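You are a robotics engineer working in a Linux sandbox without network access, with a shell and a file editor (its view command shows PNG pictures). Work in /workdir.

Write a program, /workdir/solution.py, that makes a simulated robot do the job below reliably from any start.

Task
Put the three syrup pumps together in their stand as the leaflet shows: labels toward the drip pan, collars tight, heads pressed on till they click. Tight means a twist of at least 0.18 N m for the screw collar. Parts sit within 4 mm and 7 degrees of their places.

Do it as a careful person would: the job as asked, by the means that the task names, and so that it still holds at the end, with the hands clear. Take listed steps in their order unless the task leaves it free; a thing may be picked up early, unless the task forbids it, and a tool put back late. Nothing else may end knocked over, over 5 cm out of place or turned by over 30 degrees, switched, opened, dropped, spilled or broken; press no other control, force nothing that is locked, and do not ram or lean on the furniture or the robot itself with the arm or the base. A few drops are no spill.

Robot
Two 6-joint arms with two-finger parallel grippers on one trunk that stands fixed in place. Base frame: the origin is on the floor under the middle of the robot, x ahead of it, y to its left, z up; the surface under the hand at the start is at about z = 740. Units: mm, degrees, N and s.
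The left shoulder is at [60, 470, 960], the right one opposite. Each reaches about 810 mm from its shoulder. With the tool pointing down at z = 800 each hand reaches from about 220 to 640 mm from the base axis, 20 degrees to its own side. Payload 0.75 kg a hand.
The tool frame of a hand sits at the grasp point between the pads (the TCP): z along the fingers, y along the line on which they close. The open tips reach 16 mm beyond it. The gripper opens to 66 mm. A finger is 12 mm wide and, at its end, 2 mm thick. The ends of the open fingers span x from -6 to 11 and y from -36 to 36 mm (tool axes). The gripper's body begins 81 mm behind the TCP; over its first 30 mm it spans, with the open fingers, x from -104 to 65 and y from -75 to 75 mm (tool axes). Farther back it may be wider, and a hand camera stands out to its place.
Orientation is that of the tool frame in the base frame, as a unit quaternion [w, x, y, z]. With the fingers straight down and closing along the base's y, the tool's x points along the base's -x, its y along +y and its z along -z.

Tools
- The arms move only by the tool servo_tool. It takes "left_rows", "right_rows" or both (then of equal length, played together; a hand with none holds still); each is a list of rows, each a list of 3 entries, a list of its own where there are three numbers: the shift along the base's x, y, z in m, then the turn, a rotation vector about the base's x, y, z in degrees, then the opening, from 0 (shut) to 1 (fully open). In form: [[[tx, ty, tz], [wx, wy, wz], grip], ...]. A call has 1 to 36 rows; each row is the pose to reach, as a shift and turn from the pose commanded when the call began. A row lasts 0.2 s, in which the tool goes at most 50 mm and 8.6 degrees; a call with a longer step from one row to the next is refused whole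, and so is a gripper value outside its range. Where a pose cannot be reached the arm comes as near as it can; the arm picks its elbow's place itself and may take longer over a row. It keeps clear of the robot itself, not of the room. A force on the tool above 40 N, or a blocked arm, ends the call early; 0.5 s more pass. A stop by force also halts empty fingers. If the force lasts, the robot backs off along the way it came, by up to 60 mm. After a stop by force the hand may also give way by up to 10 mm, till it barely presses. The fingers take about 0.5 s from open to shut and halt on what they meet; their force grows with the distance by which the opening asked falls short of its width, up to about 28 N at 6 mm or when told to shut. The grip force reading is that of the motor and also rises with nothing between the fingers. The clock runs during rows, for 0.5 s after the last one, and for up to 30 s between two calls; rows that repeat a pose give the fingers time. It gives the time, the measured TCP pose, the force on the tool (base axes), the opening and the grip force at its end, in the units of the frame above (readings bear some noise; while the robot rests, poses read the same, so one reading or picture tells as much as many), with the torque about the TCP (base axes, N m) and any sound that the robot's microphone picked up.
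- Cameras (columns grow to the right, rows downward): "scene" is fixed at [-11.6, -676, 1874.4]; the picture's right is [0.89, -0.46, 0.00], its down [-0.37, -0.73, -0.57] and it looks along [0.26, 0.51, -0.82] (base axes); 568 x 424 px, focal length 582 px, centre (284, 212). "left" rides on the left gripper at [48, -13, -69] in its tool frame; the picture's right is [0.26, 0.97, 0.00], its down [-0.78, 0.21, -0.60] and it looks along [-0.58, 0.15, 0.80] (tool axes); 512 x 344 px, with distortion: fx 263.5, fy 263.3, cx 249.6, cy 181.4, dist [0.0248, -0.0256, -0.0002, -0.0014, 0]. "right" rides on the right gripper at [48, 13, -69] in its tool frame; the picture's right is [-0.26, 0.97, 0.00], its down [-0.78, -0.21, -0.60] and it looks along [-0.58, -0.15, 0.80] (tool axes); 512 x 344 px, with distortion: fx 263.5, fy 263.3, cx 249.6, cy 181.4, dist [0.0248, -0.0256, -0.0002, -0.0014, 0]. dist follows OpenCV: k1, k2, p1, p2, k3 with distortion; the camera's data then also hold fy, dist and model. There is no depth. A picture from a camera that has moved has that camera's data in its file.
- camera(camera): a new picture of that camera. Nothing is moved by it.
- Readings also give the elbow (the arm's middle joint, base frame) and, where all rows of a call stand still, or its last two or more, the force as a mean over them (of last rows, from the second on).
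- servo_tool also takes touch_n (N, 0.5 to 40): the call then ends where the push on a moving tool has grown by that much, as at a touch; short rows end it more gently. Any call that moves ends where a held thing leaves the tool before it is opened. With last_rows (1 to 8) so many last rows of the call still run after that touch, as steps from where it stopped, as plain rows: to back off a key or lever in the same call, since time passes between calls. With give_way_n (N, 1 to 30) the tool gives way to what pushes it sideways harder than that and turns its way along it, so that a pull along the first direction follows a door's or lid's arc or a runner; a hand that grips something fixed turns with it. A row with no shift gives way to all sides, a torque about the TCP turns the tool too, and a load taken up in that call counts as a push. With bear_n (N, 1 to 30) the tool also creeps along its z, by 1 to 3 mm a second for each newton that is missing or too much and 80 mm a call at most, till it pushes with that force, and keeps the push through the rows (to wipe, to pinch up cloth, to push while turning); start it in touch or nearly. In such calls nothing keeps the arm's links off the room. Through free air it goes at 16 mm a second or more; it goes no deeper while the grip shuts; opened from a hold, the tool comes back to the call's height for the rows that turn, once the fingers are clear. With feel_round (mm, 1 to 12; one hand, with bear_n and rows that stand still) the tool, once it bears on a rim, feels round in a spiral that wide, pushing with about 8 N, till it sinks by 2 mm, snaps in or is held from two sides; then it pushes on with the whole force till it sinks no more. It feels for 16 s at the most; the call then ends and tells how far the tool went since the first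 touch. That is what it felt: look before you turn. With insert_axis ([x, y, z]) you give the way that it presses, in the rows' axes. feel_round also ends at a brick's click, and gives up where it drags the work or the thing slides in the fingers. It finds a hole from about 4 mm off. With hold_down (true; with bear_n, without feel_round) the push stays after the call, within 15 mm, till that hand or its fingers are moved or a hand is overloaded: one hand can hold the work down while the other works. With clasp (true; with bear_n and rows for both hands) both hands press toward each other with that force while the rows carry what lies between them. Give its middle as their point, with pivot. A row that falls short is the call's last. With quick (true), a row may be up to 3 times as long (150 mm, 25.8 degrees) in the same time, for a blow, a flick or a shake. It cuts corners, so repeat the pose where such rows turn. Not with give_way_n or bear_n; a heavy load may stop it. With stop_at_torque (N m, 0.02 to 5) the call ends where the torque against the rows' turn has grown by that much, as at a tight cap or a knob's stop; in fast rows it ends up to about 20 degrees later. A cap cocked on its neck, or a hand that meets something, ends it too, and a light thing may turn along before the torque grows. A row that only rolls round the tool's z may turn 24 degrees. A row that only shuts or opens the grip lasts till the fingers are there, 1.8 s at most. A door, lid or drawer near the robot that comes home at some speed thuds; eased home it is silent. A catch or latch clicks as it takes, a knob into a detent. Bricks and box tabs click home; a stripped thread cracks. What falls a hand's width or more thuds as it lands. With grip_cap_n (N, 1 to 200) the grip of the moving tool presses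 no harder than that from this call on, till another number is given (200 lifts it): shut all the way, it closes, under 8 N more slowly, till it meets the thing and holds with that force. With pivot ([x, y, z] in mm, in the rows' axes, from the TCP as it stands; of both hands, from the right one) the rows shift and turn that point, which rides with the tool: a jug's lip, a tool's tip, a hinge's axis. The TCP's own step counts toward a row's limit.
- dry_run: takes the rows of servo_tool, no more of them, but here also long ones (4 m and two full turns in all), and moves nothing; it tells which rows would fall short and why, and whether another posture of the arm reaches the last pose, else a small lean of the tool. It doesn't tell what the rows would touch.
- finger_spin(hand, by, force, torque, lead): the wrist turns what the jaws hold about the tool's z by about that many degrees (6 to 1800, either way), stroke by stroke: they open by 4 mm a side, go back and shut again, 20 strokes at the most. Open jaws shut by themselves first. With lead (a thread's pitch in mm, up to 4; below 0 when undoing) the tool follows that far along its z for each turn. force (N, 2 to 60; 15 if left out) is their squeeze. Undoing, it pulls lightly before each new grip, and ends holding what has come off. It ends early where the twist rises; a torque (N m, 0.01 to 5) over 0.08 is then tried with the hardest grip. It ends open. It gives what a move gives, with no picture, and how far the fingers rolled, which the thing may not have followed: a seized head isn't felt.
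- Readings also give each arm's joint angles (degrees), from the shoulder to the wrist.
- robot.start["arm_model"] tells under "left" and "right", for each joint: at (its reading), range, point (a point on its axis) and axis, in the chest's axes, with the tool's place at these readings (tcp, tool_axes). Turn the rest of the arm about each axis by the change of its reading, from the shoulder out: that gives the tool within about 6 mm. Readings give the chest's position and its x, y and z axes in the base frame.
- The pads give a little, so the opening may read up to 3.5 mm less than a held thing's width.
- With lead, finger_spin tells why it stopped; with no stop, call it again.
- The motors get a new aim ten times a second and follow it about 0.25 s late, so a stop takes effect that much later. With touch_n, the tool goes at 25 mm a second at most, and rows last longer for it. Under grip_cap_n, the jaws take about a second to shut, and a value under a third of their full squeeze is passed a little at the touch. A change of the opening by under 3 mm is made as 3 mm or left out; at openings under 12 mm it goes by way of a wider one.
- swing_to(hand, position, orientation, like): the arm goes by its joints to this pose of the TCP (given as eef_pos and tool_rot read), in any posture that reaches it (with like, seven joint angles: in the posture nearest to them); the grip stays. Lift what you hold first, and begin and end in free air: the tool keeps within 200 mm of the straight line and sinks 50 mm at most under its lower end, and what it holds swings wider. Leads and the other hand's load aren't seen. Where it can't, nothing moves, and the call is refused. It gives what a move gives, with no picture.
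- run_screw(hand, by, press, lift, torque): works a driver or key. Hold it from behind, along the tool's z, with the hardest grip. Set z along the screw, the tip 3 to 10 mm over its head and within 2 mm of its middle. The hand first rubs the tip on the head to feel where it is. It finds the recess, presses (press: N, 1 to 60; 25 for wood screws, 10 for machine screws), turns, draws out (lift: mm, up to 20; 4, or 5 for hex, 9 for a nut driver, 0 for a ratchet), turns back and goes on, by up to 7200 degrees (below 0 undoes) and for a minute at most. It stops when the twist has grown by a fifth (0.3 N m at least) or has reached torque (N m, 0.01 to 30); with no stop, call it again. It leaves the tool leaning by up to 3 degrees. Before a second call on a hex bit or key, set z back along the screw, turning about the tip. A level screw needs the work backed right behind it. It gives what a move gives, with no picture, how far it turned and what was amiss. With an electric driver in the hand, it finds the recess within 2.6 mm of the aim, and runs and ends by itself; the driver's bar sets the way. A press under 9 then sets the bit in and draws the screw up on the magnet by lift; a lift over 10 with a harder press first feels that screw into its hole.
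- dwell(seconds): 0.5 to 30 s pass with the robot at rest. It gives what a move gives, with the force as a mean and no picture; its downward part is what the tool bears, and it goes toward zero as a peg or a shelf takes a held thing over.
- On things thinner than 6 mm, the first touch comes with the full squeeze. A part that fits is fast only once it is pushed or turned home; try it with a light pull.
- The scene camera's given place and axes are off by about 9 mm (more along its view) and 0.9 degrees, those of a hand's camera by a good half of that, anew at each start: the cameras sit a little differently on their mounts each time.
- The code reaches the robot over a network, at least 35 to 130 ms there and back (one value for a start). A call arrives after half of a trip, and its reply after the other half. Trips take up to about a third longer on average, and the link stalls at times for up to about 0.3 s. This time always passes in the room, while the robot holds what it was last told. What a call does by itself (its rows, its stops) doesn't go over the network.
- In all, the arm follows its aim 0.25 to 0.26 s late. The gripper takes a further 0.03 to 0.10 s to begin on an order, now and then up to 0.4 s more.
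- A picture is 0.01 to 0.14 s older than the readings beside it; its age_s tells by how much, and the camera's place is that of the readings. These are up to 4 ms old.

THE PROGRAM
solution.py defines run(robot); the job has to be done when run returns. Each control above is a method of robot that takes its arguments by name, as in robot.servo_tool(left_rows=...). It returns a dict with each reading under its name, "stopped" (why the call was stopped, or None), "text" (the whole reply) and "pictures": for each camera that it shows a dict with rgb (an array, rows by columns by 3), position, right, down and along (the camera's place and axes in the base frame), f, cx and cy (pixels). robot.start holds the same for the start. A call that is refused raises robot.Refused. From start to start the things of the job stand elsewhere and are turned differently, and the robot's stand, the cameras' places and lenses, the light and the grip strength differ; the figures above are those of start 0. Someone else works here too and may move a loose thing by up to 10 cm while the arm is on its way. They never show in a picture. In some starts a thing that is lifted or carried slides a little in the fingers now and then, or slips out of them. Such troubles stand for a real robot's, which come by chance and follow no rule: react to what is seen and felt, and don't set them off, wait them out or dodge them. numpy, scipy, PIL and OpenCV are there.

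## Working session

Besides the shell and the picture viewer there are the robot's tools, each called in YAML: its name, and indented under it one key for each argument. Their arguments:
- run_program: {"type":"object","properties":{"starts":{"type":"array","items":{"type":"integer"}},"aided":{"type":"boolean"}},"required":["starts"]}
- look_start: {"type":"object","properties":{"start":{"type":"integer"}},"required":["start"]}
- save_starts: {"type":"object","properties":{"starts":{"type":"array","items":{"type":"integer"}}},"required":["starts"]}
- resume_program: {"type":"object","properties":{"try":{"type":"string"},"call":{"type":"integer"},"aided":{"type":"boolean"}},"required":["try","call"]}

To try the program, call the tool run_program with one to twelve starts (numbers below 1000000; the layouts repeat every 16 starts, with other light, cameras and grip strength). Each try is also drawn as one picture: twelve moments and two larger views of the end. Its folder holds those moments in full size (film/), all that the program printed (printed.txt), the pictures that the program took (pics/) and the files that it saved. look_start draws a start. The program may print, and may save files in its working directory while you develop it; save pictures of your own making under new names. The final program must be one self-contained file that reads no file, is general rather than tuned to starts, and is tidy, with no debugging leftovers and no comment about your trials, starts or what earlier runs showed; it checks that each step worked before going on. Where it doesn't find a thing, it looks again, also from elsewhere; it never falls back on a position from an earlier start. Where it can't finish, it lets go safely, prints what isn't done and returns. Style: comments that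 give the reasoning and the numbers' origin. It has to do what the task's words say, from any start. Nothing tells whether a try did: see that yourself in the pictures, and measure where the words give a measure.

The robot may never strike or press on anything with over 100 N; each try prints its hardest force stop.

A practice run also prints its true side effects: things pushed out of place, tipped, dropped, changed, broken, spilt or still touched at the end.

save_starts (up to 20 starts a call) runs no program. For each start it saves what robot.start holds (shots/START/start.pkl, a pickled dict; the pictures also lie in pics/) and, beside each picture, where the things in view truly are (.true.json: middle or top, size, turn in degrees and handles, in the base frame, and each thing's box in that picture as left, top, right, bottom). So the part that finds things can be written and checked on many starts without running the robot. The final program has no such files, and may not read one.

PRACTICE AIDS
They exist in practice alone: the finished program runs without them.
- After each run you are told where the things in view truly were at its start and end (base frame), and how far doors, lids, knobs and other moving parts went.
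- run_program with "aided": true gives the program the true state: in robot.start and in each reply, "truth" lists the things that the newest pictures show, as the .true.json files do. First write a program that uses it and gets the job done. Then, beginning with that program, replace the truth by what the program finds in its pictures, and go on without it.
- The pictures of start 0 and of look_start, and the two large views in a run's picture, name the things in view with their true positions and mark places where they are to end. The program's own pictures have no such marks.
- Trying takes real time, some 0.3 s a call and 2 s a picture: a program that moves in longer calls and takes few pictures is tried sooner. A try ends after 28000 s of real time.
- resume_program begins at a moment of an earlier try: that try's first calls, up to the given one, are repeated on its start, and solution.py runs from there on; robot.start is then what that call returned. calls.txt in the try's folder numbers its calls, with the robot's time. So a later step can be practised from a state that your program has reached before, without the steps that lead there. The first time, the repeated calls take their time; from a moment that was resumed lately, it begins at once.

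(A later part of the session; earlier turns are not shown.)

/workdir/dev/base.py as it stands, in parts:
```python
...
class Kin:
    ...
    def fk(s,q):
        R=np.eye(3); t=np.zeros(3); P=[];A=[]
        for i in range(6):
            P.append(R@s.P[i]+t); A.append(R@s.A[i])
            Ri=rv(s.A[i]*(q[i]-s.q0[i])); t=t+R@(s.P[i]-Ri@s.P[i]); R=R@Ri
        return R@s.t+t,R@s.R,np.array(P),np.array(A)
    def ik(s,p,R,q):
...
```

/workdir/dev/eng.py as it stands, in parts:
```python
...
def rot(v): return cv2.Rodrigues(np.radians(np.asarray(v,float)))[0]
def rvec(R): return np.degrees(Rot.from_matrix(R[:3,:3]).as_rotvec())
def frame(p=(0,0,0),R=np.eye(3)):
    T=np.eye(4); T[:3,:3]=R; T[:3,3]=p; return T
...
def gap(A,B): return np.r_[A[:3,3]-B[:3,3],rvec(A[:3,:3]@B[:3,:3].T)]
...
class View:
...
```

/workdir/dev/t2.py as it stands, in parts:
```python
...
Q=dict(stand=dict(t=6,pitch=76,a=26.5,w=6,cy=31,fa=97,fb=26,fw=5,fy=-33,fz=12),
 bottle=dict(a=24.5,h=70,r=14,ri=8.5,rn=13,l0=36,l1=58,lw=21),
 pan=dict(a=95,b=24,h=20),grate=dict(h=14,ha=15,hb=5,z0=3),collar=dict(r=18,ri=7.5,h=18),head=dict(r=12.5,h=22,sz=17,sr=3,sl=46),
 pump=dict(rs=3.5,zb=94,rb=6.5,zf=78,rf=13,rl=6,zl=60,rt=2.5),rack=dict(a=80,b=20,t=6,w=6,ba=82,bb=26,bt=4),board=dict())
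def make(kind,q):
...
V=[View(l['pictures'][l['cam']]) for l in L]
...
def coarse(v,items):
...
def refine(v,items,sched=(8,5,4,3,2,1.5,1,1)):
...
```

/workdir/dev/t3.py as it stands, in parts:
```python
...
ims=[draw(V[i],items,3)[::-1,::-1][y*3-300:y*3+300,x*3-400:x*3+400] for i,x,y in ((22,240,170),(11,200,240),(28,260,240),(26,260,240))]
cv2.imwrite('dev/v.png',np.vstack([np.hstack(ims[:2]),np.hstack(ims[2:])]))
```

run_program:
  starts: [1,6,8]
  aided: true

```text
start 1: the program ran to its end; ended at 153 s after 180 calls; force stops 0; side effects: none; picture: runs/006_start1/film.png
truly, at the start (base frame, mm): pump stand middle [462.0, 74.0, 767.0], turned -179.0 degrees; honey bottle middle [300.0, 285.0, 795.0], turned -124.0 degrees; pump middle [520.0, -195.0, 812.0], turned -90.0 degrees; mustard bottle middle [340.0, 205.0, 795.0], turned -90.0 degrees; pump middle [520.0, -245.0, 812.0], turned -90.0 degrees; molasses bottle middle [319.0, 372.0, 795.0], turned 57.0 degrees; pump middle [520.0, -295.0, 812.0], turned -90.0 degrees; drip pan middle [418.0, 318.0, 760.0], turned -100.0 degrees; drip grate middle [515.0, 290.0, 764.0], turned -90.0 degrees; screw collar middle [425.0, -170.0, 759.0], turned -90.0 degrees; pump head middle [507.0, -87.0, 761.0], turned -131.0 degrees; screw collar middle [425.0, -245.0, 759.0], turned -90.0 degrees; pump head middle [414.0, -77.0, 761.0], turned 124.0 degrees; screw collar middle [418.0, -340.0, 759.0], turned -12.0 degrees; pump head middle [505.0, -383.0, 752.0], turned -119.0 degrees; maple work board middle [430.0, 20.0, 745.0], turned -90.0 degrees
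truly, at the end (base frame, mm): pump stand middle [462.0, 74.0, 767.0], turned -179.0 degrees; honey bottle middle [300.0, 285.0, 795.0], turned -124.0 degrees; pump middle [520.0, -195.0, 812.0], turned -90.0 degrees; mustard bottle middle [340.0, 205.0, 795.0], turned -90.0 degrees; pump middle [520.0, -245.0, 812.0], turned -90.0 degrees; molasses bottle middle [319.0, 372.0, 795.0], turned 57.0 degrees; pump middle [520.0, -295.0, 812.0], turned -90.0 degrees; drip pan middle [418.0, 318.0, 760.0], turned -100.0 degrees; drip grate middle [515.0, 290.0, 764.0], turned -90.0 degrees; screw collar middle [425.0, -170.0, 759.0], turned -90.0 degrees; pump head middle [507.0, -87.0, 761.0], turned -131.0 degrees; screw collar middle [425.0, -245.0, 759.0], turned -90.0 degrees; pump head middle [414.0, -77.0, 761.0], turned 124.0 degrees; screw collar middle [418.0, -340.0, 759.0], turned -12.0 degrees; pump head middle [505.0, -383.0, 752.0], turned -119.0 degrees; pump drainer middle [520.0, -245.0, 792.0], turned -90.0 degrees
right go err [ 4.   8.  19.9] [-0.34 -2.18  0.  ] None [2.5, 1.3, 0.9] []

start 6: the program ran to its end; ended at 146 s after 181 calls; force stops 0; side effects: none; picture: runs/006_start6/film.png
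truly, at the start (base frame, mm): pump stand middle [380.0, 70.0, 767.0], turned -90.0 degrees; honey bottle middle [340.0, 452.0, 795.0], turned -11.0 degrees; pump middle [520.0, -145.0, 812.0], turned -90.0 degrees; mustard bottle middle [302.0, 335.0, 795.0], turned -13.0 degrees; pump middle [520.0, -195.0, 812.0], turned -90.0 degrees; molasses bottle middle [575.0, 383.0, 795.0], turned 83.0 degrees; pump middle [520.0, -245.0, 812.0], turned -90.0 degrees; drip pan middle [423.0, 397.0, 760.0], turned 98.0 degrees; drip grate middle [515.0, 340.0, 764.0], turned -90.0 degrees; screw collar middle [436.0, -161.0, 759.0], turned -109.0 degrees; pump head middle [501.0, -47.0, 761.0], turned 144.0 degrees; screw collar middle [415.0, -241.0, 759.0], turned 93.0 degrees; pump head middle [350.0, -110.0, 761.0], turned 99.0 degrees; screw collar middle [436.0, -301.0, 759.0], turned -72.0 degrees; pump head middle [301.0, -280.0, 761.0], turned 111.0 degrees; pump drainer middle [520.0, -195.0, 792.0], turned -90.0 degrees
truly, at the end (base frame, mm): pump stand middle [380.0, 70.0, 767.0], turned -90.0 degrees; honey bottle middle [340.0, 452.0, 795.0], turned -11.0 degrees; pump middle [520.0, -145.0, 812.0], turned -90.0 degrees; mustard bottle middle [302.0, 335.0, 795.0], turned -13.0 degrees; pump middle [520.0, -195.0, 812.0], turned -90.0 degrees; molasses bottle middle [575.0, 383.0, 795.0], turned 83.0 degrees; pump middle [520.0, -245.0, 812.0], turned -90.0 degrees; drip pan middle [423.0, 397.0, 760.0], turned 98.0 degrees; drip grate middle [515.0, 340.0, 764.0], turned -90.0 degrees; screw collar middle [436.0, -161.0, 759.0], turned -109.0 degrees; pump head middle [501.0, -47.0, 761.0], turned 144.0 degrees; screw collar middle [415.0, -241.0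, 759.0], turned 93.0 degrees; pump head middle [350.0, -110.0, 761.0], turned 99.0 degrees; screw collar middle [436.0, -301.0, 759.0], turned -72.0 degrees; pump head middle [301.0, -280.0, 761.0], turned 111.0 degrees; pump drainer middle [520.0, -195.0, 792.0], turned -90.0 degrees
right go err [ 1.41 -0.28 16.47] [-0.89 -2.15 -0.03] None [-2.4, -10.8, -2.3] []

start 8: the program ran to its end; ended at 174 s after 190 calls; force stops 0; side effects: none; picture: runs/006_start8/film.png
truly, at the start (base frame, mm): pump stand middle [413.0, 15.0, 767.0], turned -20.0 degrees; honey bottle middle [360.0, 319.0, 795.0], turned 92.0 degrees; pump middle [520.0, -195.0, 812.0], turned -90.0 degrees; mustard bottle middle [359.0, 208.0, 795.0], turned -18.0 degrees; pump middle [520.0, -245.0, 812.0], turned -90.0 degrees; molasses bottle middle [283.0, 222.0, 795.0], turned -101.0 degrees; pump middle [520.0, -295.0, 812.0], turned -90.0 degrees; drip pan middle [430.0, 290.0, 760.0], turned -90.0 degrees; drip grate middle [557.0, 341.0, 764.0], turned -27.0 degrees; screw collar middle [422.0, -186.0, 759.0], turned 127.0 degrees; pump head middle [308.0, -145.0, 761.0], turned 175.0 degrees; screw collar middle [425.0, -245.0, 759.0], turned -90.0 degrees; pump head middle [362.0, -183.0, 761.0], turned -2.0 degrees; screw collar middle [440.0, -341.0, 759.0], turned 43.0 degrees; pump head middle [369.0, -391.0, 752.0], turned 155.0 degrees; maple work board middle [430.0, 20.0, 745.0], turned -90.0 degrees
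truly, at the end (base frame, mm): pump stand middle [413.0, 15.0, 767.0], turned -20.0 degrees; honey bottle middle [360.0, 319.0, 795.0], turned 92.0 degrees; mustard bottle middle [359.0, 208.0, 795.0], turned -18.0 degrees; pump middle [520.0, -245.0, 812.0], turned -90.0 degrees; molasses bottle middle [283.0, 222.0, 795.0], turned -101.0 degrees; pump middle [520.0, -295.0, 812.0], turned -90.0 degrees; drip pan middle [430.0, 290.0, 760.0], turned -90.0 degrees; drip grate middle [557.0, 341.0, 764.0], turned -27.0 degrees; screw collar middle [422.0, -186.0, 759.0], turned 127.0 degrees; pump head middle [308.0, -145.0, 761.0], turned 175.0 degrees; screw collar middle [425.0, -245.0, 759.0], turned -90.0 degrees; pump head middle [362.0, -183.0, 761.0], turned -2.0 degrees; screw collar middle [440.0, -341.0, 759.0], turned 43.0 degrees; pump head middle [369.0, -391.0, 752.0], turned 155.0 degrees; pump drainer middle [520.0, -245.0, 792.0], turned -90.0 degrees; napkin middle [636.0, -548.0, 759.0], its own corners [[619.0, -626.0, 741.0], [557.0, -528.0, 741.0], [727.0, -451.0, 741.0], [760.0, -629.0, 741.0]], 32% lying open
```

```bash
cd /workdir; ls runs
```

```text
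002_start1
003_start0
004_start0
005_start0
006_start1
006_start6
006_start8
```

```bash
cd /workdir; cat > dev/t5.py <<'E'
import sys; sys.path.insert(0,'dev')
from base import *
try:
    import matplotlib; matplotlib.use('Agg'); import matplotlib.pyplot as plt
except Exception as e: print(e); plt=None
for s in (1,6,8):
    st=pickle.load(open(f'runs/006_start{s}/log.pkl','rb'))['start']; M=pickle.load(open(f'runs/006_start{s}/moves.pkl','rb'))
    for h in('left','right'):
        k=Kin(st['arm_model'][h],np.array(st['chest position'])); k.rng=k.rng+[-10,10]
        rows=[]; qp=k.q0
        for m in M:
            if m[0]!=h: continue
            q=m[3]; qc=k.ik(*m[1],q); 
            if qc is None: print('noik'); continue
            t,R,P,A=k.fk(q); J=np.vstack([np.cross(A,t-P).T/1000,A.T]); tau=J.T@np.r_[m[4],m[5]]
            rows.append((qc-q,q-qp,tau,q)); qp=q
        E,Dq,Tau,Qs=[np.array(x) for x in zip(*rows)]
        print(s,h)
        for j in range(6):
            up=Dq[:,j]>1.5; dn=Dq[:,j]<-1.5
            c=np.polyfit(E[:,j],Tau[:,j],1)
            print(f'  j{j} lag up {E[up,j].mean():.2f}+-{E[up,j].std():.2f}  down {E[dn,j].mean():.2f}+-{E[dn,j].std():.2f}  tau up {Tau[up,j].mean():.2f}+-{Tau[up,j].std():.2f} dn {Tau[dn,j].mean():.2f}+-{Tau[dn,j].std():.2f} slope {c[0]:.2f} Nm/deg, res {np.std(Tau[:,j]-np.polyval(c,E[:,j]))/abs(c[0]):.2f} deg')
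        if s==1 and h=='right':
            print(np.c_[E[:,:3],Dq[:,:3],Tau[:,:3],Qs[:,1:3]][:25])
            print(np.c_[E[:,:2],Qs[:,:2],Tau[:,:2]][-38:-1].T)
E
python3 dev/t5.py
```

```text
No module named 'matplotlib'
1 left
  j0 lag up 0.54+-0.25  down 0.15+-0.16  tau up 0.12+-0.36 dn 0.09+-0.22 slope -0.12 Nm/deg, res 2.56 deg
  j1 lag up -0.39+-0.78  down -1.63+-0.95  tau up 0.67+-0.39 dn 0.24+-0.44 slope -0.02 Nm/deg, res 26.83 deg
  j2 lag up 1.24+-1.11  down 0.62+-1.26  tau up -1.62+-0.96 dn 2.24+-0.34 slope -0.44 Nm/deg, res 4.32 deg
  j3 lag up -0.97+-0.26  down -0.99+-0.57  tau up 0.04+-0.13 dn 0.02+-0.09 slope 0.01 Nm/deg, res 10.50 deg
  j4 lag up -1.75+-1.27  down -1.16+-1.13  tau up 0.84+-1.16 dn -0.76+-1.28 slope -0.01 Nm/deg, res 272.73 deg
  j5 lag up 1.07+-0.43  down 0.22+-0.24  tau up -0.05+-0.02 dn 0.05+-0.02 slope -0.07 Nm/deg, res 0.55 deg
1 right
  j0 lag up 0.42+-0.20  down 0.17+-0.20  tau up -0.14+-0.26 dn 0.22+-0.38 slope -0.29 Nm/deg, res 1.14 deg
  j1 lag up 0.17+-0.60  down -1.15+-0.47  tau up 1.02+-0.76 dn -0.16+-0.25 slope 0.09 Nm/deg, res 8.36 deg
  j2 lag up 0.50+-0.43  down -1.05+-1.06  tau up -1.92+-0.51 dn 2.67+-0.47 slope -1.33 Nm/deg, res 1.14 deg
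  j3 lag up -0.91+-0.21  down -0.97+-0.52  tau up 0.06+-0.10 dn -0.00+-0.10 slope 0.02 Nm/deg, res 4.74 deg
  j4 lag up -0.29+-0.93  down -0.31+-0.80  tau up 1.32+-1.46 dn -0.41+-1.45 slope 0.39 Nm/deg, res 3.39 deg
  j5 lag up 0.82+-0.52  down 0.13+-0.41  tau up -0.06+-0.04 dn 0.07+-0.02 slope -0.05 Nm/deg, res 1.14 deg
[[  0.03  -0.36   0.73 -35.68 -21.3   29.78  -0.14  -0.14  -1.66 -14.6  109.1 ]
 [  0.08   0.92  -2.9   46.2   56.6  -64.4   -0.35   1.46   2.82  42.    44.7 ]
 [  0.34  -1.57   0.19  -8.    -4.4    6.6    0.68  -0.7   -2.36  37.6   51.3 ]
 [  0.28  -1.73   1.01  -7.5   -8.2   10.1    0.22  -0.17  -2.33  29.4   61.4 ]
 [  0.63   0.38  -1.2    4.     2.3   -6.7   -0.02   0.48   1.29  31.7   54.7 ]
 [  0.19   0.78  -1.74   4.5    5.7  -10.1   -0.3    1.51   3.07  37.4   44.6 ]
 [  0.44  -0.97   0.     4.   -13.5   34.2   -0.12  -0.34  -2.5   23.9   78.8 ]
 [ -0.01   0.57  -1.84  -2.6   13.4  -17.2    0.38   0.45   2.34  37.3   61.6 ]
 [  0.34   0.47  -1.7    3.6    2.4  -15.6    0.02   1.27   2.91  39.7   46.  ]
 [  0.24  -1.76   1.35  -7.7  -14.7   22.4   -0.42  -0.33  -2.34  25.    68.4 ]
 [  0.54   0.48  -1.1    7.4    1.7    0.7   -0.64   0.75   2.45  26.7   69.1 ]
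 [  0.04   0.72  -1.57   7.9    5.2   -2.9   -0.61   1.09   2.45  31.9   66.2 ]
 [  0.08   0.62  -1.86  -6.2   12.   -24.2   -0.27   1.8    3.22  43.9   42.  ]
 [  0.59  -1.27   0.47 -16.4  -23.7   51.7    0.11   0.31  -1.54  20.2   93.7 ]
 [  0.45  -0.36  -0.39   4.9   12.4  -28.7    0.1    0.87   2.59  32.6   65.  ]
 [  0.53  -0.07  -0.57   4.     3.4   -9.9    0.21   1.81   3.04  36.    55.1 ]
 [  0.21  -1.3    1.07  -3.2  -26.8   42.4   -0.13  -0.3   -1.85   9.2   97.5 ]
 [  0.46  -0.23  -0.26  -0.3   29.5  -42.     0.35   1.31   2.65  38.7   55.5 ]
 [  0.18  -1.11   1.28  -5.     5.1   -8.     0.61   1.83   3.29  43.8   47.5 ]
 [  0.77  -1.22   0.34   4.6  -24.4   43.1    0.17  -0.11  -2.01  19.4   90.6 ]
 [  0.21  -0.09  -0.65  -2.8    7.4  -14.2    0.59   0.6    2.44  26.8   76.4 ]
 [  0.19  -1.07   0.82 -14.1    4.3  -17.8    0.85   0.77   2.52  31.1   58.6 ]
 [  0.46   0.13   0.06  16.     2.4    8.9   -0.26  -1.3   -1.04  33.5   67.5 ]
 [  0.45   0.56  -1.48   8.5    0.3  -16.5    0.06   0.9    2.53  33.8   51.  ]
 [  0.16  -1.07   0.1   -3.9   -7.3   27.5    0.31   0.08  -2.3   26.5   78.5 ]]
[[ 0.67  0.67  0.67  0.57  0.57  0.57  0.57  0.37  0.17 -0.03 -0.03  0.17  0.27  0.28  0.28  0.18  0.28  0.08  0.18  0.19  0.19  0.19  0.19  0.19  0.29  0.29
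   0.29  0.29  0.29  0.29  0.29  0.29  0.29  0.29  0.29  0.29  0.29]
 [-1.19 -1.09 -1.1  -0.99 -0.98 -0.98 -0.98 -0.98 -0.88 -0.88 -0.88 -0.87 -0.88 -0.84 -0.77 -0.77 -0.76 -0.76 -0.76 -0.51 -0.26 -0.01  0.24  0.49  0.64  0.29
   0.04 -0.21 -0.46 -0.67 -0.91 -1.15 -1.28 -1.31 -1.25 -1.28 -1.41]
 [55.1  55.3  55.5  55.8  56.   56.2  56.4  56.4  56.4  56.4  56.2  55.8  55.5  55.3  55.1  55.   54.7  54.7  54.4  54.4  54.4  54.4  54.4  54.4  54.3  54.3
  54.3  54.3  54.3  54.3  54.3  54.3  54.3  54.3  54.3  54.3  54.3 ]
 [31.9  31.8  31.8  31.7  31.7  31.7  31.7  31.7  31.6  31.6  31.6  31.6  31.6  31.6  31.5  31.5  31.5  31.5  31.5  31.5  31.5  31.5  31.5  31.5  31.6  31.7
  31.7  31.7  31.7  31.7  31.7  31.7  31.6  31.4  31.1  30.9  30.8 ]
 [-0.01 -0.19 -0.09 -0.09 -0.52  0.08 -0.3  -0.06  0.74  0.1   0.36 -0.05  0.04  0.2  -0.31 -0.02  0.14 -0.09  0.45  0.17  0.93 -0.6   0.4   0.3  -0.32  0.17
   0.17 -0.25 -0.2  -0.23  0.33  0.34 -0.03 -0.05  0.02  0.23  0.09]
 [-0.05 -0.1   0.09 -0.09  0.32  0.8  -0.13  0.7  -0.12  0.23 -0.59 -0.18  0.82  0.51  0.25  0.38  0.64  0.67  0.87 -0.11 -0.47  0.02 -1.03 -0.05 -1.57 -0.34
  -0.34  0.49  0.32  1.07  0.86  1.15  1.3   1.73  1.54  0.65  1.92]]
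6 left
  j0 lag up 0.54+-0.25  down 0.39+-0.22  tau up -0.04+-0.23 dn 0.11+-0.15 slope -0.06 Nm/deg, res 3.67 deg
  j1 lag up 0.48+-0.65  down -0.79+-0.79  tau up 0.68+-0.41 dn 0.08+-0.30 slope 0.12 Nm/deg, res 3.79 deg
  j2 lag up 0.79+-0.81  down -0.49+-0.97  tau up -1.91+-0.29 dn 2.11+-0.51 slope -1.01 Nm/deg, res 1.65 deg
  j3 lag up -0.92+-0.57  down -1.13+-0.52  tau up 0.02+-0.12 dn -0.04+-0.12 slope -0.10 Nm/deg, res 1.26 deg
  j4 lag up -1.00+-1.22  down -0.76+-0.87  tau up 0.95+-0.92 dn -0.98+-0.96 slope 0.25 Nm/deg, res 5.34 deg
  j5 lag up 1.03+-0.48  down 0.56+-0.55  tau up -0.04+-0.03 dn 0.04+-0.02 slope -0.03 Nm/deg, res 1.86 deg
6 right
  j0 lag up 0.38+-0.23  down 0.23+-0.22  tau up -0.13+-0.37 dn 0.17+-0.35 slope -0.27 Nm/deg, res 1.32 deg
  j1 lag up 0.01+-0.61  down -1.14+-0.61  tau up 0.96+-0.35 dn 0.29+-0.70 slope -0.13 Nm/deg, res 5.48 deg
  j2 lag up 0.75+-1.01  down -0.31+-0.99  tau up -0.61+-2.13 dn 2.68+-0.47 slope -0.91 Nm/deg, res 1.86 deg
  j3 lag up -0.76+-0.47  down -0.56+-0.68  tau up 0.01+-0.12 dn 0.02+-0.13 slope 0.03 Nm/deg, res 4.62 deg
  j4 lag up -0.54+-1.12  down -0.75+-1.14  tau up 1.55+-0.98 dn 0.11+-1.57 slope -0.04 Nm/deg, res 32.15 deg
  j5 lag up 0.67+-0.44  down -0.07+-0.51  tau up -0.05+-0.05 dn 0.08+-0.02 slope -0.04 Nm/deg, res 1.32 deg
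8 left
  j0 lag up 0.42+-0.28  down 0.29+-0.18  tau up 0.06+-0.32 dn 0.04+-0.19 slope -0.11 Nm/deg, res 2.32 deg
  j1 lag up -0.03+-1.07  down -0.99+-0.88  tau up 0.79+-0.25 dn 0.12+-0.48 slope 0.05 Nm/deg, res 10.98 deg
  j2 lag up 0.55+-1.02  down 0.17+-1.83  tau up -1.73+-0.95 dn 2.31+-0.36 slope -0.16 Nm/deg, res 12.30 deg
  j3 lag up -1.16+-0.40  down -1.13+-0.55  tau up 0.00+-0.06 dn -0.01+-0.13 slope -0.02 Nm/deg, res 4.80 deg
  j4 lag up -1.41+-1.65  down -0.77+-1.05  tau up 0.49+-1.31 dn -1.02+-1.22 slope -0.15 Nm/deg, res 9.80 deg
  j5 lag up 0.95+-0.46  down 0.35+-0.38  tau up -0.05+-0.02 dn 0.05+-0.02 slope -0.07 Nm/deg, res 0.61 deg
8 right
  j0 lag up 0.43+-0.26  down 0.06+-0.23  tau up -0.15+-0.31 dn 0.13+-0.33 slope -0.25 Nm/deg, res 1.22 deg
  j1 lag up 0.13+-0.82  down -1.03+-0.60  tau up 0.92+-0.37 dn 0.24+-0.59 slope 0.00 Nm/deg, res 140.41 deg
  j2 lag up 0.08+-0.80  down -0.67+-1.53  tau up -1.27+-1.40 dn 2.41+-0.50 slope -0.67 Nm/deg, res 2.31 deg
  j3 lag up -0.60+-0.49  down -0.63+-0.60  tau up 0.03+-0.13 dn 0.02+-0.16 slope 0.05 Nm/deg, res 2.76 deg
  j4 lag up -0.37+-1.22  down -0.49+-0.83  tau up 0.75+-1.44 dn -0.78+-1.30 slope -0.02 Nm/deg, res 70.13 deg
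  j5 lag up 0.76+-0.43  down -0.06+-0.45  tau up -0.05+-0.03 dn 0.07+-0.02 slope -0.05 Nm/deg, res 0.93 deg
```

```bash
cd /workdir; cat > dev/t6.py <<'E'
import sys; sys.path.insert(0,'dev')
from t2 import make,Q,coarse,refine,P
from eng import *
from base import Kin
from scipy.optimize import least_squares
Q['stand'].update(t=7.5,pitch=78,a=26,w=6,cy=30,fa=97.5,fb=27,fw=5,fy=-33,fz=11)
Q['bottle'].update(a=24,h=69.2,r=13.1,ri=8.1,rn=13.1,l0=37.5,l1=59.2,lw=20.3); Q['pan'].update(b=23.6,h=19.5); Q['grate'].update(h=11,ha=14.7,hb=4.9)
Q['head'].update(r=12.2,h=21.7); Q['rack'].update(a=85,b=22,t=8,w=8,ba=85,bb=30,bt=4); Q['pump'].update(rb=6.7,rl=7.2,rt=2.7,zb=92)
KIND={'pump stand':'stand','drip pan':'pan','drip grate':'grate','screw collar':'collar','pump head':'head','pump':'pump','pump drainer':'rack','maple work board':'board'}
def truth_items(L,st):
    th={}
    for l in [st]+L:
        for t in l['truth']: th[t['name'],tuple(t['centre'])]=t
    out=[]
    for t in th.values():
        k='bottle' if 'bottle' in t['name'] else KIND.get(t['name'])
        if k is None or t.get('tilt',0)>3: continue
        T=P(*t['centre'][:2],t['foot_top_z'][0],t['yaw'])
        if k=='head': T[:3,3]+=T[:3,:3]@[0,20,0]
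        out.append((k,T))
    return out
def pred(x,d):
    q,t,R,P_,A,T0=d[:6]; dq=x[:6]
    M=np.eye(4)
    for j in range(6): Rj=rot(A[j]*dq[j]); M=M@frame(P_[j]-Rj@P_[j],Rj)
    return M@T0@frame(x[6:9],rot(x[9:12]))
if __name__=='__main__':
  for s in (1,6,8):
    D=pickle.load(open(f'runs/006_start{s}/log.pkl','rb')); L=D['log']; st=D['start']
    O=truth_items(L,st); items=[(make(k,Q[k]),T) for k,T in O]; out={}
    for h in('left','right'):
        k=Kin(st['arm_model'][h],np.array(st['chest position'])); Lh=[l for l in L if l['cam']==h]; V=[View(l['pictures'][h]) for l in Lh]
        g=np.percentile([v.rgb.max(2) for v in V[:22]],80,axis=0); m=cv2.dilate((g<70).astype(np.uint8),np.ones((9,9)))
        data=[]
        for l,v in zip(Lh,V):
            v.free[m>0]=0; q=np.array(l[h+'_joint angles'])[[0,1,3,4,5,6]]; data.append((q,*k.fk(q),v.T0.copy()))
        for v in V[:10]: v.T=coarse(v,items); refine(v,items)
        f=lambda x: np.r_[np.concatenate([gap(v.T,pred(x,d))*[1,1,1,3,3,3] for d,v in zip(data[:10],V)]),x[:6]*.2,x[6:9]*.1,x[9:12]*1]
        x=least_squares(f,np.zeros(12),loss='cauchy',f_scale=2).x; print(s,h,x)
        for v,d in zip(V,data): v.T=pred(x,d); v.T0=v.T.copy(); v.q=refine(v,items,(4,3,2,1.5,1,1,.7))
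        print(np.array([v.q for v in V]))
        out[h]=[(d,v.T,l['tag'],l[h+'_force']) for d,v,l in zip(data,V,Lh)]
    pickle.dump(out,open(f'dev/cal{s}.pkl','wb'))
E
time python3 dev/t6.py
```

```text
1 left [  0.83   0.9   -0.86  -2.96   1.26   0.58  -0.04   5.18 -16.61  -0.66   0.02  -0.05]
[0.75 0.76 0.88 0.81 0.78 0.74 0.81 0.82 0.77 0.85 0.78 0.83 0.7  0.81 0.77 0.84 0.74 0.82 0.81 0.75 0.84 0.81]
1 right [-0.09 -0.6   0.48  0.58 -0.55  0.9  -0.15  3.19  2.88  0.09  0.29  0.27]
[0.82 0.83 0.81 0.78 0.83 0.83 0.83 0.83 0.81 0.82 0.79 0.84 0.82 0.79 0.84 0.83 0.81 0.9  0.83 0.81 0.84 0.84 0.8  0.8  0.8  0.8  0.8  0.8  0.8  0.8  0.8
 0.8  0.8  0.8  0.81 0.81 0.82 0.83 0.83 0.83 0.83 0.83 0.82 0.83 0.84 0.83 0.83 0.82 0.83 0.82 0.83 0.83 0.83 0.84 0.83 0.84 0.84 0.83]
6 left [-0.5   0.12 -0.33  0.36  1.39  0.24 -1.18 -2.27 -2.45  0.23  0.    0.02]
[0.79 0.77 0.77 0.76 0.8  0.77 0.78 0.84 0.81 0.78 0.85 0.8  0.82 0.85 0.84 0.83 0.78 0.78 0.79 0.86 0.83 0.83]
6 right [-0.52 -1.08  1.89  2.47 -1.94 -1.66 -3.43 -0.14 10.48 -0.28  0.36  0.22]
[0.83 0.82 0.79 0.83 0.83 0.82 0.81 0.87 0.82 0.78 0.83 0.83 0.84 0.8  0.81 0.88 0.81 0.79 0.84 0.83 0.85 0.79 0.8  0.81 0.81 0.81 0.8  0.81 0.8  0.81 0.81
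 0.8  0.8  0.81 0.81 0.81 0.81 0.81 0.81 0.81 0.81 0.81 0.81 0.8  0.81 0.8  0.8  0.81 0.8  0.8  0.81 0.81 0.81 0.82 0.81 0.81 0.82 0.8 ]
8 left [ 1.   -0.21  0.37 -1.7  -1.21  1.55 -3.43 -0.34  6.64 -0.49  0.14  0.06]
[0.81 0.81 0.84 0.83 0.81 0.79 0.84 0.84 0.82 0.88 0.88 0.85 0.79 0.83 0.87 0.84 0.81 0.82 0.83 0.8  0.86 0.8 ]
8 right [-2.32 -0.1  -0.56  3.97  3.09 -1.36 -1.27 -2.42  2.8  -0.08 -0.   -0.02]
[0.79 0.79 0.81 0.84 0.78 0.79 0.81 0.81 0.8  0.8  0.78 0.84 0.77 0.81 0.81 0.77 0.78 0.72 0.8  0.74 0.85 0.82 0.82 0.81 0.82 0.81 0.81 0.81 0.81 0.81 0.81
 0.81 0.82 0.81 0.82 0.82 0.82 0.81 0.82 0.82 0.82 0.82 0.81 0.81 0.81 0.82 0.82 0.82 0.82 0.81 0.82 0.81 0.82 0.82 0.81 0.82 0.82 0.82]
real	3m23.308s
user	3m14.668s
sys	0m3.844s
```

```bash
cd /workdir; cat > dev/t7.py <<'E'
import sys; sys.path.insert(0,'dev')
from eng import *
from scipy.optimize import least_squares
def taus(d):
    q,t,R,P,A=d[:5]; ms=[(0.6,(P[1]+P[2])/2,1),(0.7,(P[2]+P[4])/2,2),(0.3,P[4],3),(0.9,t-R[:,2]*110-R[:,0]*10,5)]
    return np.array([sum(np.cross(c-P[j],[0,0,-9.81e-3*m])@A[j] for m,c,l in ms if l>=j) for j in range(6)])
def pred(x,d,tau,mode,sg):
    q,t,R,P,A,T0=d[:6]; dq=x[:6].copy()
    if 'f' in mode: dq+=x[12:18]*tau
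    if 'g' in mode: dq+=x[18:24]*(q-[45,25,75,0,75,0])/57
    if 'b' in mode: dq+=x[24:30]*np.tanh(tau/.03)
    if 's' in mode: dq+=x[33:39]*sg
    M=np.eye(4)
    for j in range(6): Rj=rot(A[j]*dq[j]); M=M@frame(P[j]-Rj@P[j],Rj)
    if 'p' in mode: M[:3,3]+=x[30:33]
    return M@T0@frame(x[6:9],rot(x[9:12]))
for s in (1,6,8):
    o=pickle.load(open(f'dev/cal{s}.pkl','rb'))
    for h in o:
        D=o[h][:23]; ta=[taus(d[0]) for d in D]; qs=np.array([d[0][0] for d in D]); sg=np.sign(np.diff(qs,axis=0,prepend=qs[:1]))
        for mode in('','p','pf','pg','pb','ps'):
            res=lambda x: np.array([gap(d[1],pred(x,d[0],t,mode,g)) for d,t,g in zip(D,ta,sg)])
            f=lambda x: np.r_[(res(x)*[1,1,1,4,4,4]).ravel(),x[:6]*.2,x[6:9]*.1,x[9:12]*1,x[12:]*.3]
            x=least_squares(f,np.zeros(39),loss='soft_l1').x; E=res(x)
            print(s,h,mode.ljust(3),np.median(np.abs(E),0)*1.48,{'':x[:12],'p':x[30:33],'pf':x[12:18],'pg':x[18:24],'pb':x[24:30],'ps':x[33:39]}[mode])
    D=o['right'][22:]
    if s==1:
      print(np.array([np.r_[(d[1][:3,3]-D[0][1][:3,3]),(d[0][5][:3,3]-D[0][0][5][:3,3]),rvec(d[1][:3,:3]@D[0][1][:3,:3].T),rvec(d[0][5][:3,:3]@D[0][0][5][:3,:3].T)] for d in D])[list(range(18))+list(range(18,36,2))])
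E
time python3 dev/t7.py
```

```text
1 left     [0.75 0.66 1.02 0.14 0.11 0.06] [  0.76   0.91  -0.86  -2.88   1.24   0.5   -0.16   5.41 -16.79  -0.65   0.05  -0.02]
1 left p   [0.38 0.6  0.32 0.13 0.12 0.07] [ 3.15 -3.74 -0.83]
1 left pf  [0.43 0.59 0.32 0.08 0.09 0.06] [-0.   -0.02  0.04 -0.44 -1.05 -0.2 ]
1 left pg  [0.41 0.6  0.34 0.08 0.11 0.04] [-0.09 -0.13  0.05  0.3   0.57  0.03]
1 left pb  [0.37 0.62 0.26 0.12 0.12 0.06] [-0.   -0.01  0.09 -0.03 -0.1  -0.38]
1 left ps  [0.41 0.52 0.43 0.13 0.12 0.07] [-0.01 -0.03 -0.02  0.    0.04  0.  ]
1 right     [0.35 0.36 0.39 0.06 0.06 0.07] [-0.14 -0.56  0.39  0.55 -0.45  0.83  0.22  2.83  2.63  0.07  0.34  0.3 ]
1 right p   [0.26 0.31 0.32 0.07 0.07 0.06] [ 0.17 -1.43 -1.05]
1 right pf  [0.23 0.31 0.31 0.06 0.07 0.06] [-0.    0.   -0.11  0.2   0.13 -0.05]
1 right pg  [0.28 0.4  0.32 0.07 0.07 0.06] [ 0.23 -0.11 -0.18 -0.03 -0.11  0.09]
1 right pb  [0.26 0.29 0.31 0.07 0.07 0.06] [-0.   -0.12  0.05 -0.01 -0.16 -0.28]
1 right ps  [0.23 0.33 0.36 0.07 0.08 0.07] [-0.01 -0.01 -0.   -0.01  0.01  0.01]
[[ 0.    0.    0.    0.    0.    0.    0.    0.    0.    0.    0.    0.  ]
 [-1.45  0.8  -0.   -1.3   0.7   0.   -0.01 -0.01  0.13 -0.01 -0.01  0.14]
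 [-3.73  2.22  0.15 -3.6   2.2   0.1  -0.04 -0.04  0.42 -0.02 -0.02  0.46]
 [-5.35  3.25  0.21 -5.1   3.1   0.1  -0.06 -0.08  0.56 -0.05 -0.09  0.6 ]
 [-6.53  3.8   0.25 -6.2   3.7   0.2  -0.08 -0.09  0.7  -0.07 -0.07  0.74]
 [-7.87  4.83  0.35 -7.6   4.6   0.2  -0.   -0.18  0.94  0.01 -0.17  0.95]
 [-7.93  4.8   0.48 -7.6   4.6   0.3  -0.01 -0.17  0.94  0.01 -0.17  0.96]
 [-8.08  4.62  0.29 -7.7   4.4   0.2  -0.04 -0.18  0.97 -0.02 -0.16  1.  ]
 [-7.87  4.39  0.42 -7.6   4.1   0.3  -0.1  -0.21  0.98 -0.09 -0.22  1.02]
 [-6.27  3.36  0.52 -6.1   3.3   0.2  -0.08 -0.23  0.77 -0.07 -0.22  0.82]
 [-3.4   1.49  0.6  -3.3   1.5   0.4  -0.08 -0.22  0.41 -0.06 -0.24  0.44]
 [-2.13 -0.58  0.81 -2.2  -0.7   0.8  -0.36  0.1   0.12 -0.36  0.08  0.15]
 [-0.79 -1.66  0.93 -0.8  -1.5   1.1  -0.36  0.18 -0.09 -0.35  0.17 -0.09]
 [ 0.67 -2.63  1.12  0.7  -2.6   1.   -0.32  0.18 -0.15 -0.31  0.2  -0.16]
 [ 1.47 -3.16  1.14  1.5  -3.2   1.3  -0.29  0.15 -0.25 -0.31  0.14 -0.24]
 [ 3.79 -4.56  1.37  3.6  -4.3   1.5  -0.28  0.16 -0.55 -0.29  0.15 -0.59]
 [ 3.85 -4.55  1.54  3.7  -4.3   1.7  -0.27  0.15 -0.55 -0.28  0.14 -0.59]
 [ 5.75 -5.74  1.65  5.4  -5.4   1.7  -0.25  0.12 -0.84 -0.26  0.12 -0.85]
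 [ 6.23 -5.21  1.77  6.1  -4.8   1.8  -0.03 -0.02 -0.86 -0.02 -0.05 -0.84]
 [ 6.47 -5.19  1.68  6.2  -5.1   1.6   0.03 -0.08 -0.94  0.02 -0.12 -0.96]
 [ 6.27 -5.37  0.84  5.9  -5.3   1.1   0.04 -0.01 -0.97  0.03 -0.03 -0.98]
 [ 5.95 -6.42 -1.6   5.8  -6.3  -1.7  -0.56  0.26 -0.95 -0.56  0.22 -0.96]
 [ 5.81 -6.32 -1.71  5.5  -6.1  -1.7  -0.52  0.3  -0.99 -0.53  0.28 -1.  ]
 [ 5.7  -6.8  -1.45  5.4  -6.8  -1.3  -0.67  0.43 -0.98 -0.67  0.41 -1.01]
 [ 6.06 -5.99 -1.04  5.8  -5.9  -1.   -0.29  0.36 -0.99 -0.3   0.33 -1.01]
 [ 5.65 -6.64  2.22  5.4  -6.4   2.1  -0.26  0.3  -0.99 -0.26  0.25 -0.99]
 [ 6.24 -5.86  6.92  6.1  -5.7   6.9   0.51 -0.24 -1.02  0.51 -0.28 -1.01]]
6 left     [0.69 0.87 0.87 0.09 0.07 0.15] [-0.6   0.25 -0.38  0.42  1.35  0.12 -1.15 -2.09 -3.6   0.18  0.01  0.04]
6 left p   [0.3  0.68 0.33 0.08 0.08 0.12] [ 3.77 -1.21  0.68]
6 left pf  [0.32 0.66 0.34 0.06 0.07 0.12] [ 0.    0.01 -0.02 -0.08 -0.06  0.4 ]
6 left pg  [0.24 0.55 0.31 0.06 0.06 0.09] [ 0.45  0.2   0.03 -0.02 -0.05 -0.01]
6 left pb  [0.29 0.62 0.32 0.08 0.08 0.06] [ 0.   -0.08  0.09 -0.    0.    1.43]
6 left ps  [0.24 0.42 0.35 0.09 0.07 0.08] [ 0.02  0.02  0.01  0.   -0.01 -0.09]
6 right     [0.37 1.31 0.86 0.08 0.04 0.06] [-0.56 -1.01  1.31  2.49 -1.46 -1.71 -3.09 -1.92 11.91 -0.28  0.34  0.22]
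6 right p   [0.44 0.56 0.59 0.07 0.05 0.06] [-3.63 -3.59 -0.1 ]
6 right pf  [0.41 0.5  0.6  0.1  0.05 0.06] [ 0.   -0.02  0.02 -0.05 -0.18  0.14]
6 right pg  [0.3  0.37 0.58 0.05 0.04 0.1 ] [ 0.54 -0.04 -0.14  0.06 -0.15  0.05]
6 right pb  [0.38 0.49 0.57 0.06 0.04 0.06] [ 0.   -0.06  0.06  0.04  0.    0.62]
6 right ps  [0.42 0.47 0.56 0.06 0.05 0.07] [ 0.02 -0.01 -0.01  0.   -0.01 -0.03]
8 left     [0.4  0.45 0.43 0.07 0.07 0.05] [ 0.97 -0.21  0.45 -1.67 -1.29  1.52 -3.54 -0.09  6.35 -0.51  0.13  0.07]
8 left p   [0.34 0.53 0.34 0.08 0.07 0.05] [-1.18 -1.35 -0.35]
8 left pf  [0.35 0.5  0.43 0.07 0.05 0.06] [-0.    0.02  0.17  0.42 -0.07  0.08]
8 left pg  [0.31 0.4  0.41 0.06 0.04 0.06] [ 0.41  0.16 -0.05 -0.37 -0.07  0.04]
8 left pb  [0.34 0.52 0.33 0.08 0.06 0.05] [-0.   -0.1   0.17  0.03 -0.03  0.1 ]
8 left ps  [0.25 0.38 0.36 0.08 0.06 0.04] [ 0.01  0.01  0.01 -0.02  0.   -0.01]
8 right     [0.74 0.78 0.61 0.11 0.16 0.1 ] [-2.32 -0.03 -0.71  4.04  3.23 -1.41 -1.71 -2.78  2.74 -0.12 -0.02 -0.  ]
8 right p   [0.63 0.47 0.72 0.1  0.1  0.09] [ 8.79 -3.22 -3.7 ]
8 right pf  [0.72 0.43 0.66 0.12 0.07 0.1 ] [-0.   -0.02 -0.14  0.16 -0.07 -0.15]
8 right pg  [0.7  0.4  0.63 0.1  0.09 0.08] [ 0.2   0.06  0.16 -0.09  0.13  0.03]
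8 right pb  [0.62 0.5  0.73 0.09 0.08 0.08] [-0.   -0.18 -0.07  0.01 -0.   -0.43]
8 right ps  [0.7  0.62 0.65 0.1  0.07 0.07] [-0.   -0.04 -0.02 -0.01  0.03  0.03]
real	0m55.689s
user	0m55.580s
sys	0m0.090s
```

```bash
cd /workdir; cat > dev/t8.py <<'E'
import sys; sys.path.insert(0,'dev')
from eng import *
L=pickle.load(open('runs/005_start0/log.pkl','rb'))['log']; ims=[]
for i in (0,2,4,5):
    v=View(L[i]['pictures']['right']); im=(255*(v.rgb[:,:,::-1]/255.)**.45).astype(np.uint8); im=cv2.resize(im,None,fx=1.9,fy=1.9,interpolation=cv2.INTER_CUBIC)
    for x in range(0,512,50): cv2.putText(im,str(x),(int(x*1.9),12),0,.4,(0,0,255),1); cv2.line(im,(int(x*1.9),0),(int(x*1.9),20),(0,0,255))
    for y in range(0,344,50): cv2.putText(im,str(y),(0,int(y*1.9)),0,.4,(0,0,255),1); cv2.line(im,(0,int(y*1.9)),(20,int(y*1.9)),(0,0,255))
    ims.append(im)
cv2.imwrite('dev/v.png',np.vstack([np.hstack(ims[:2]),np.hstack(ims[2:])]))
E
python3 dev/t8.py
```

```text
(no output)
```

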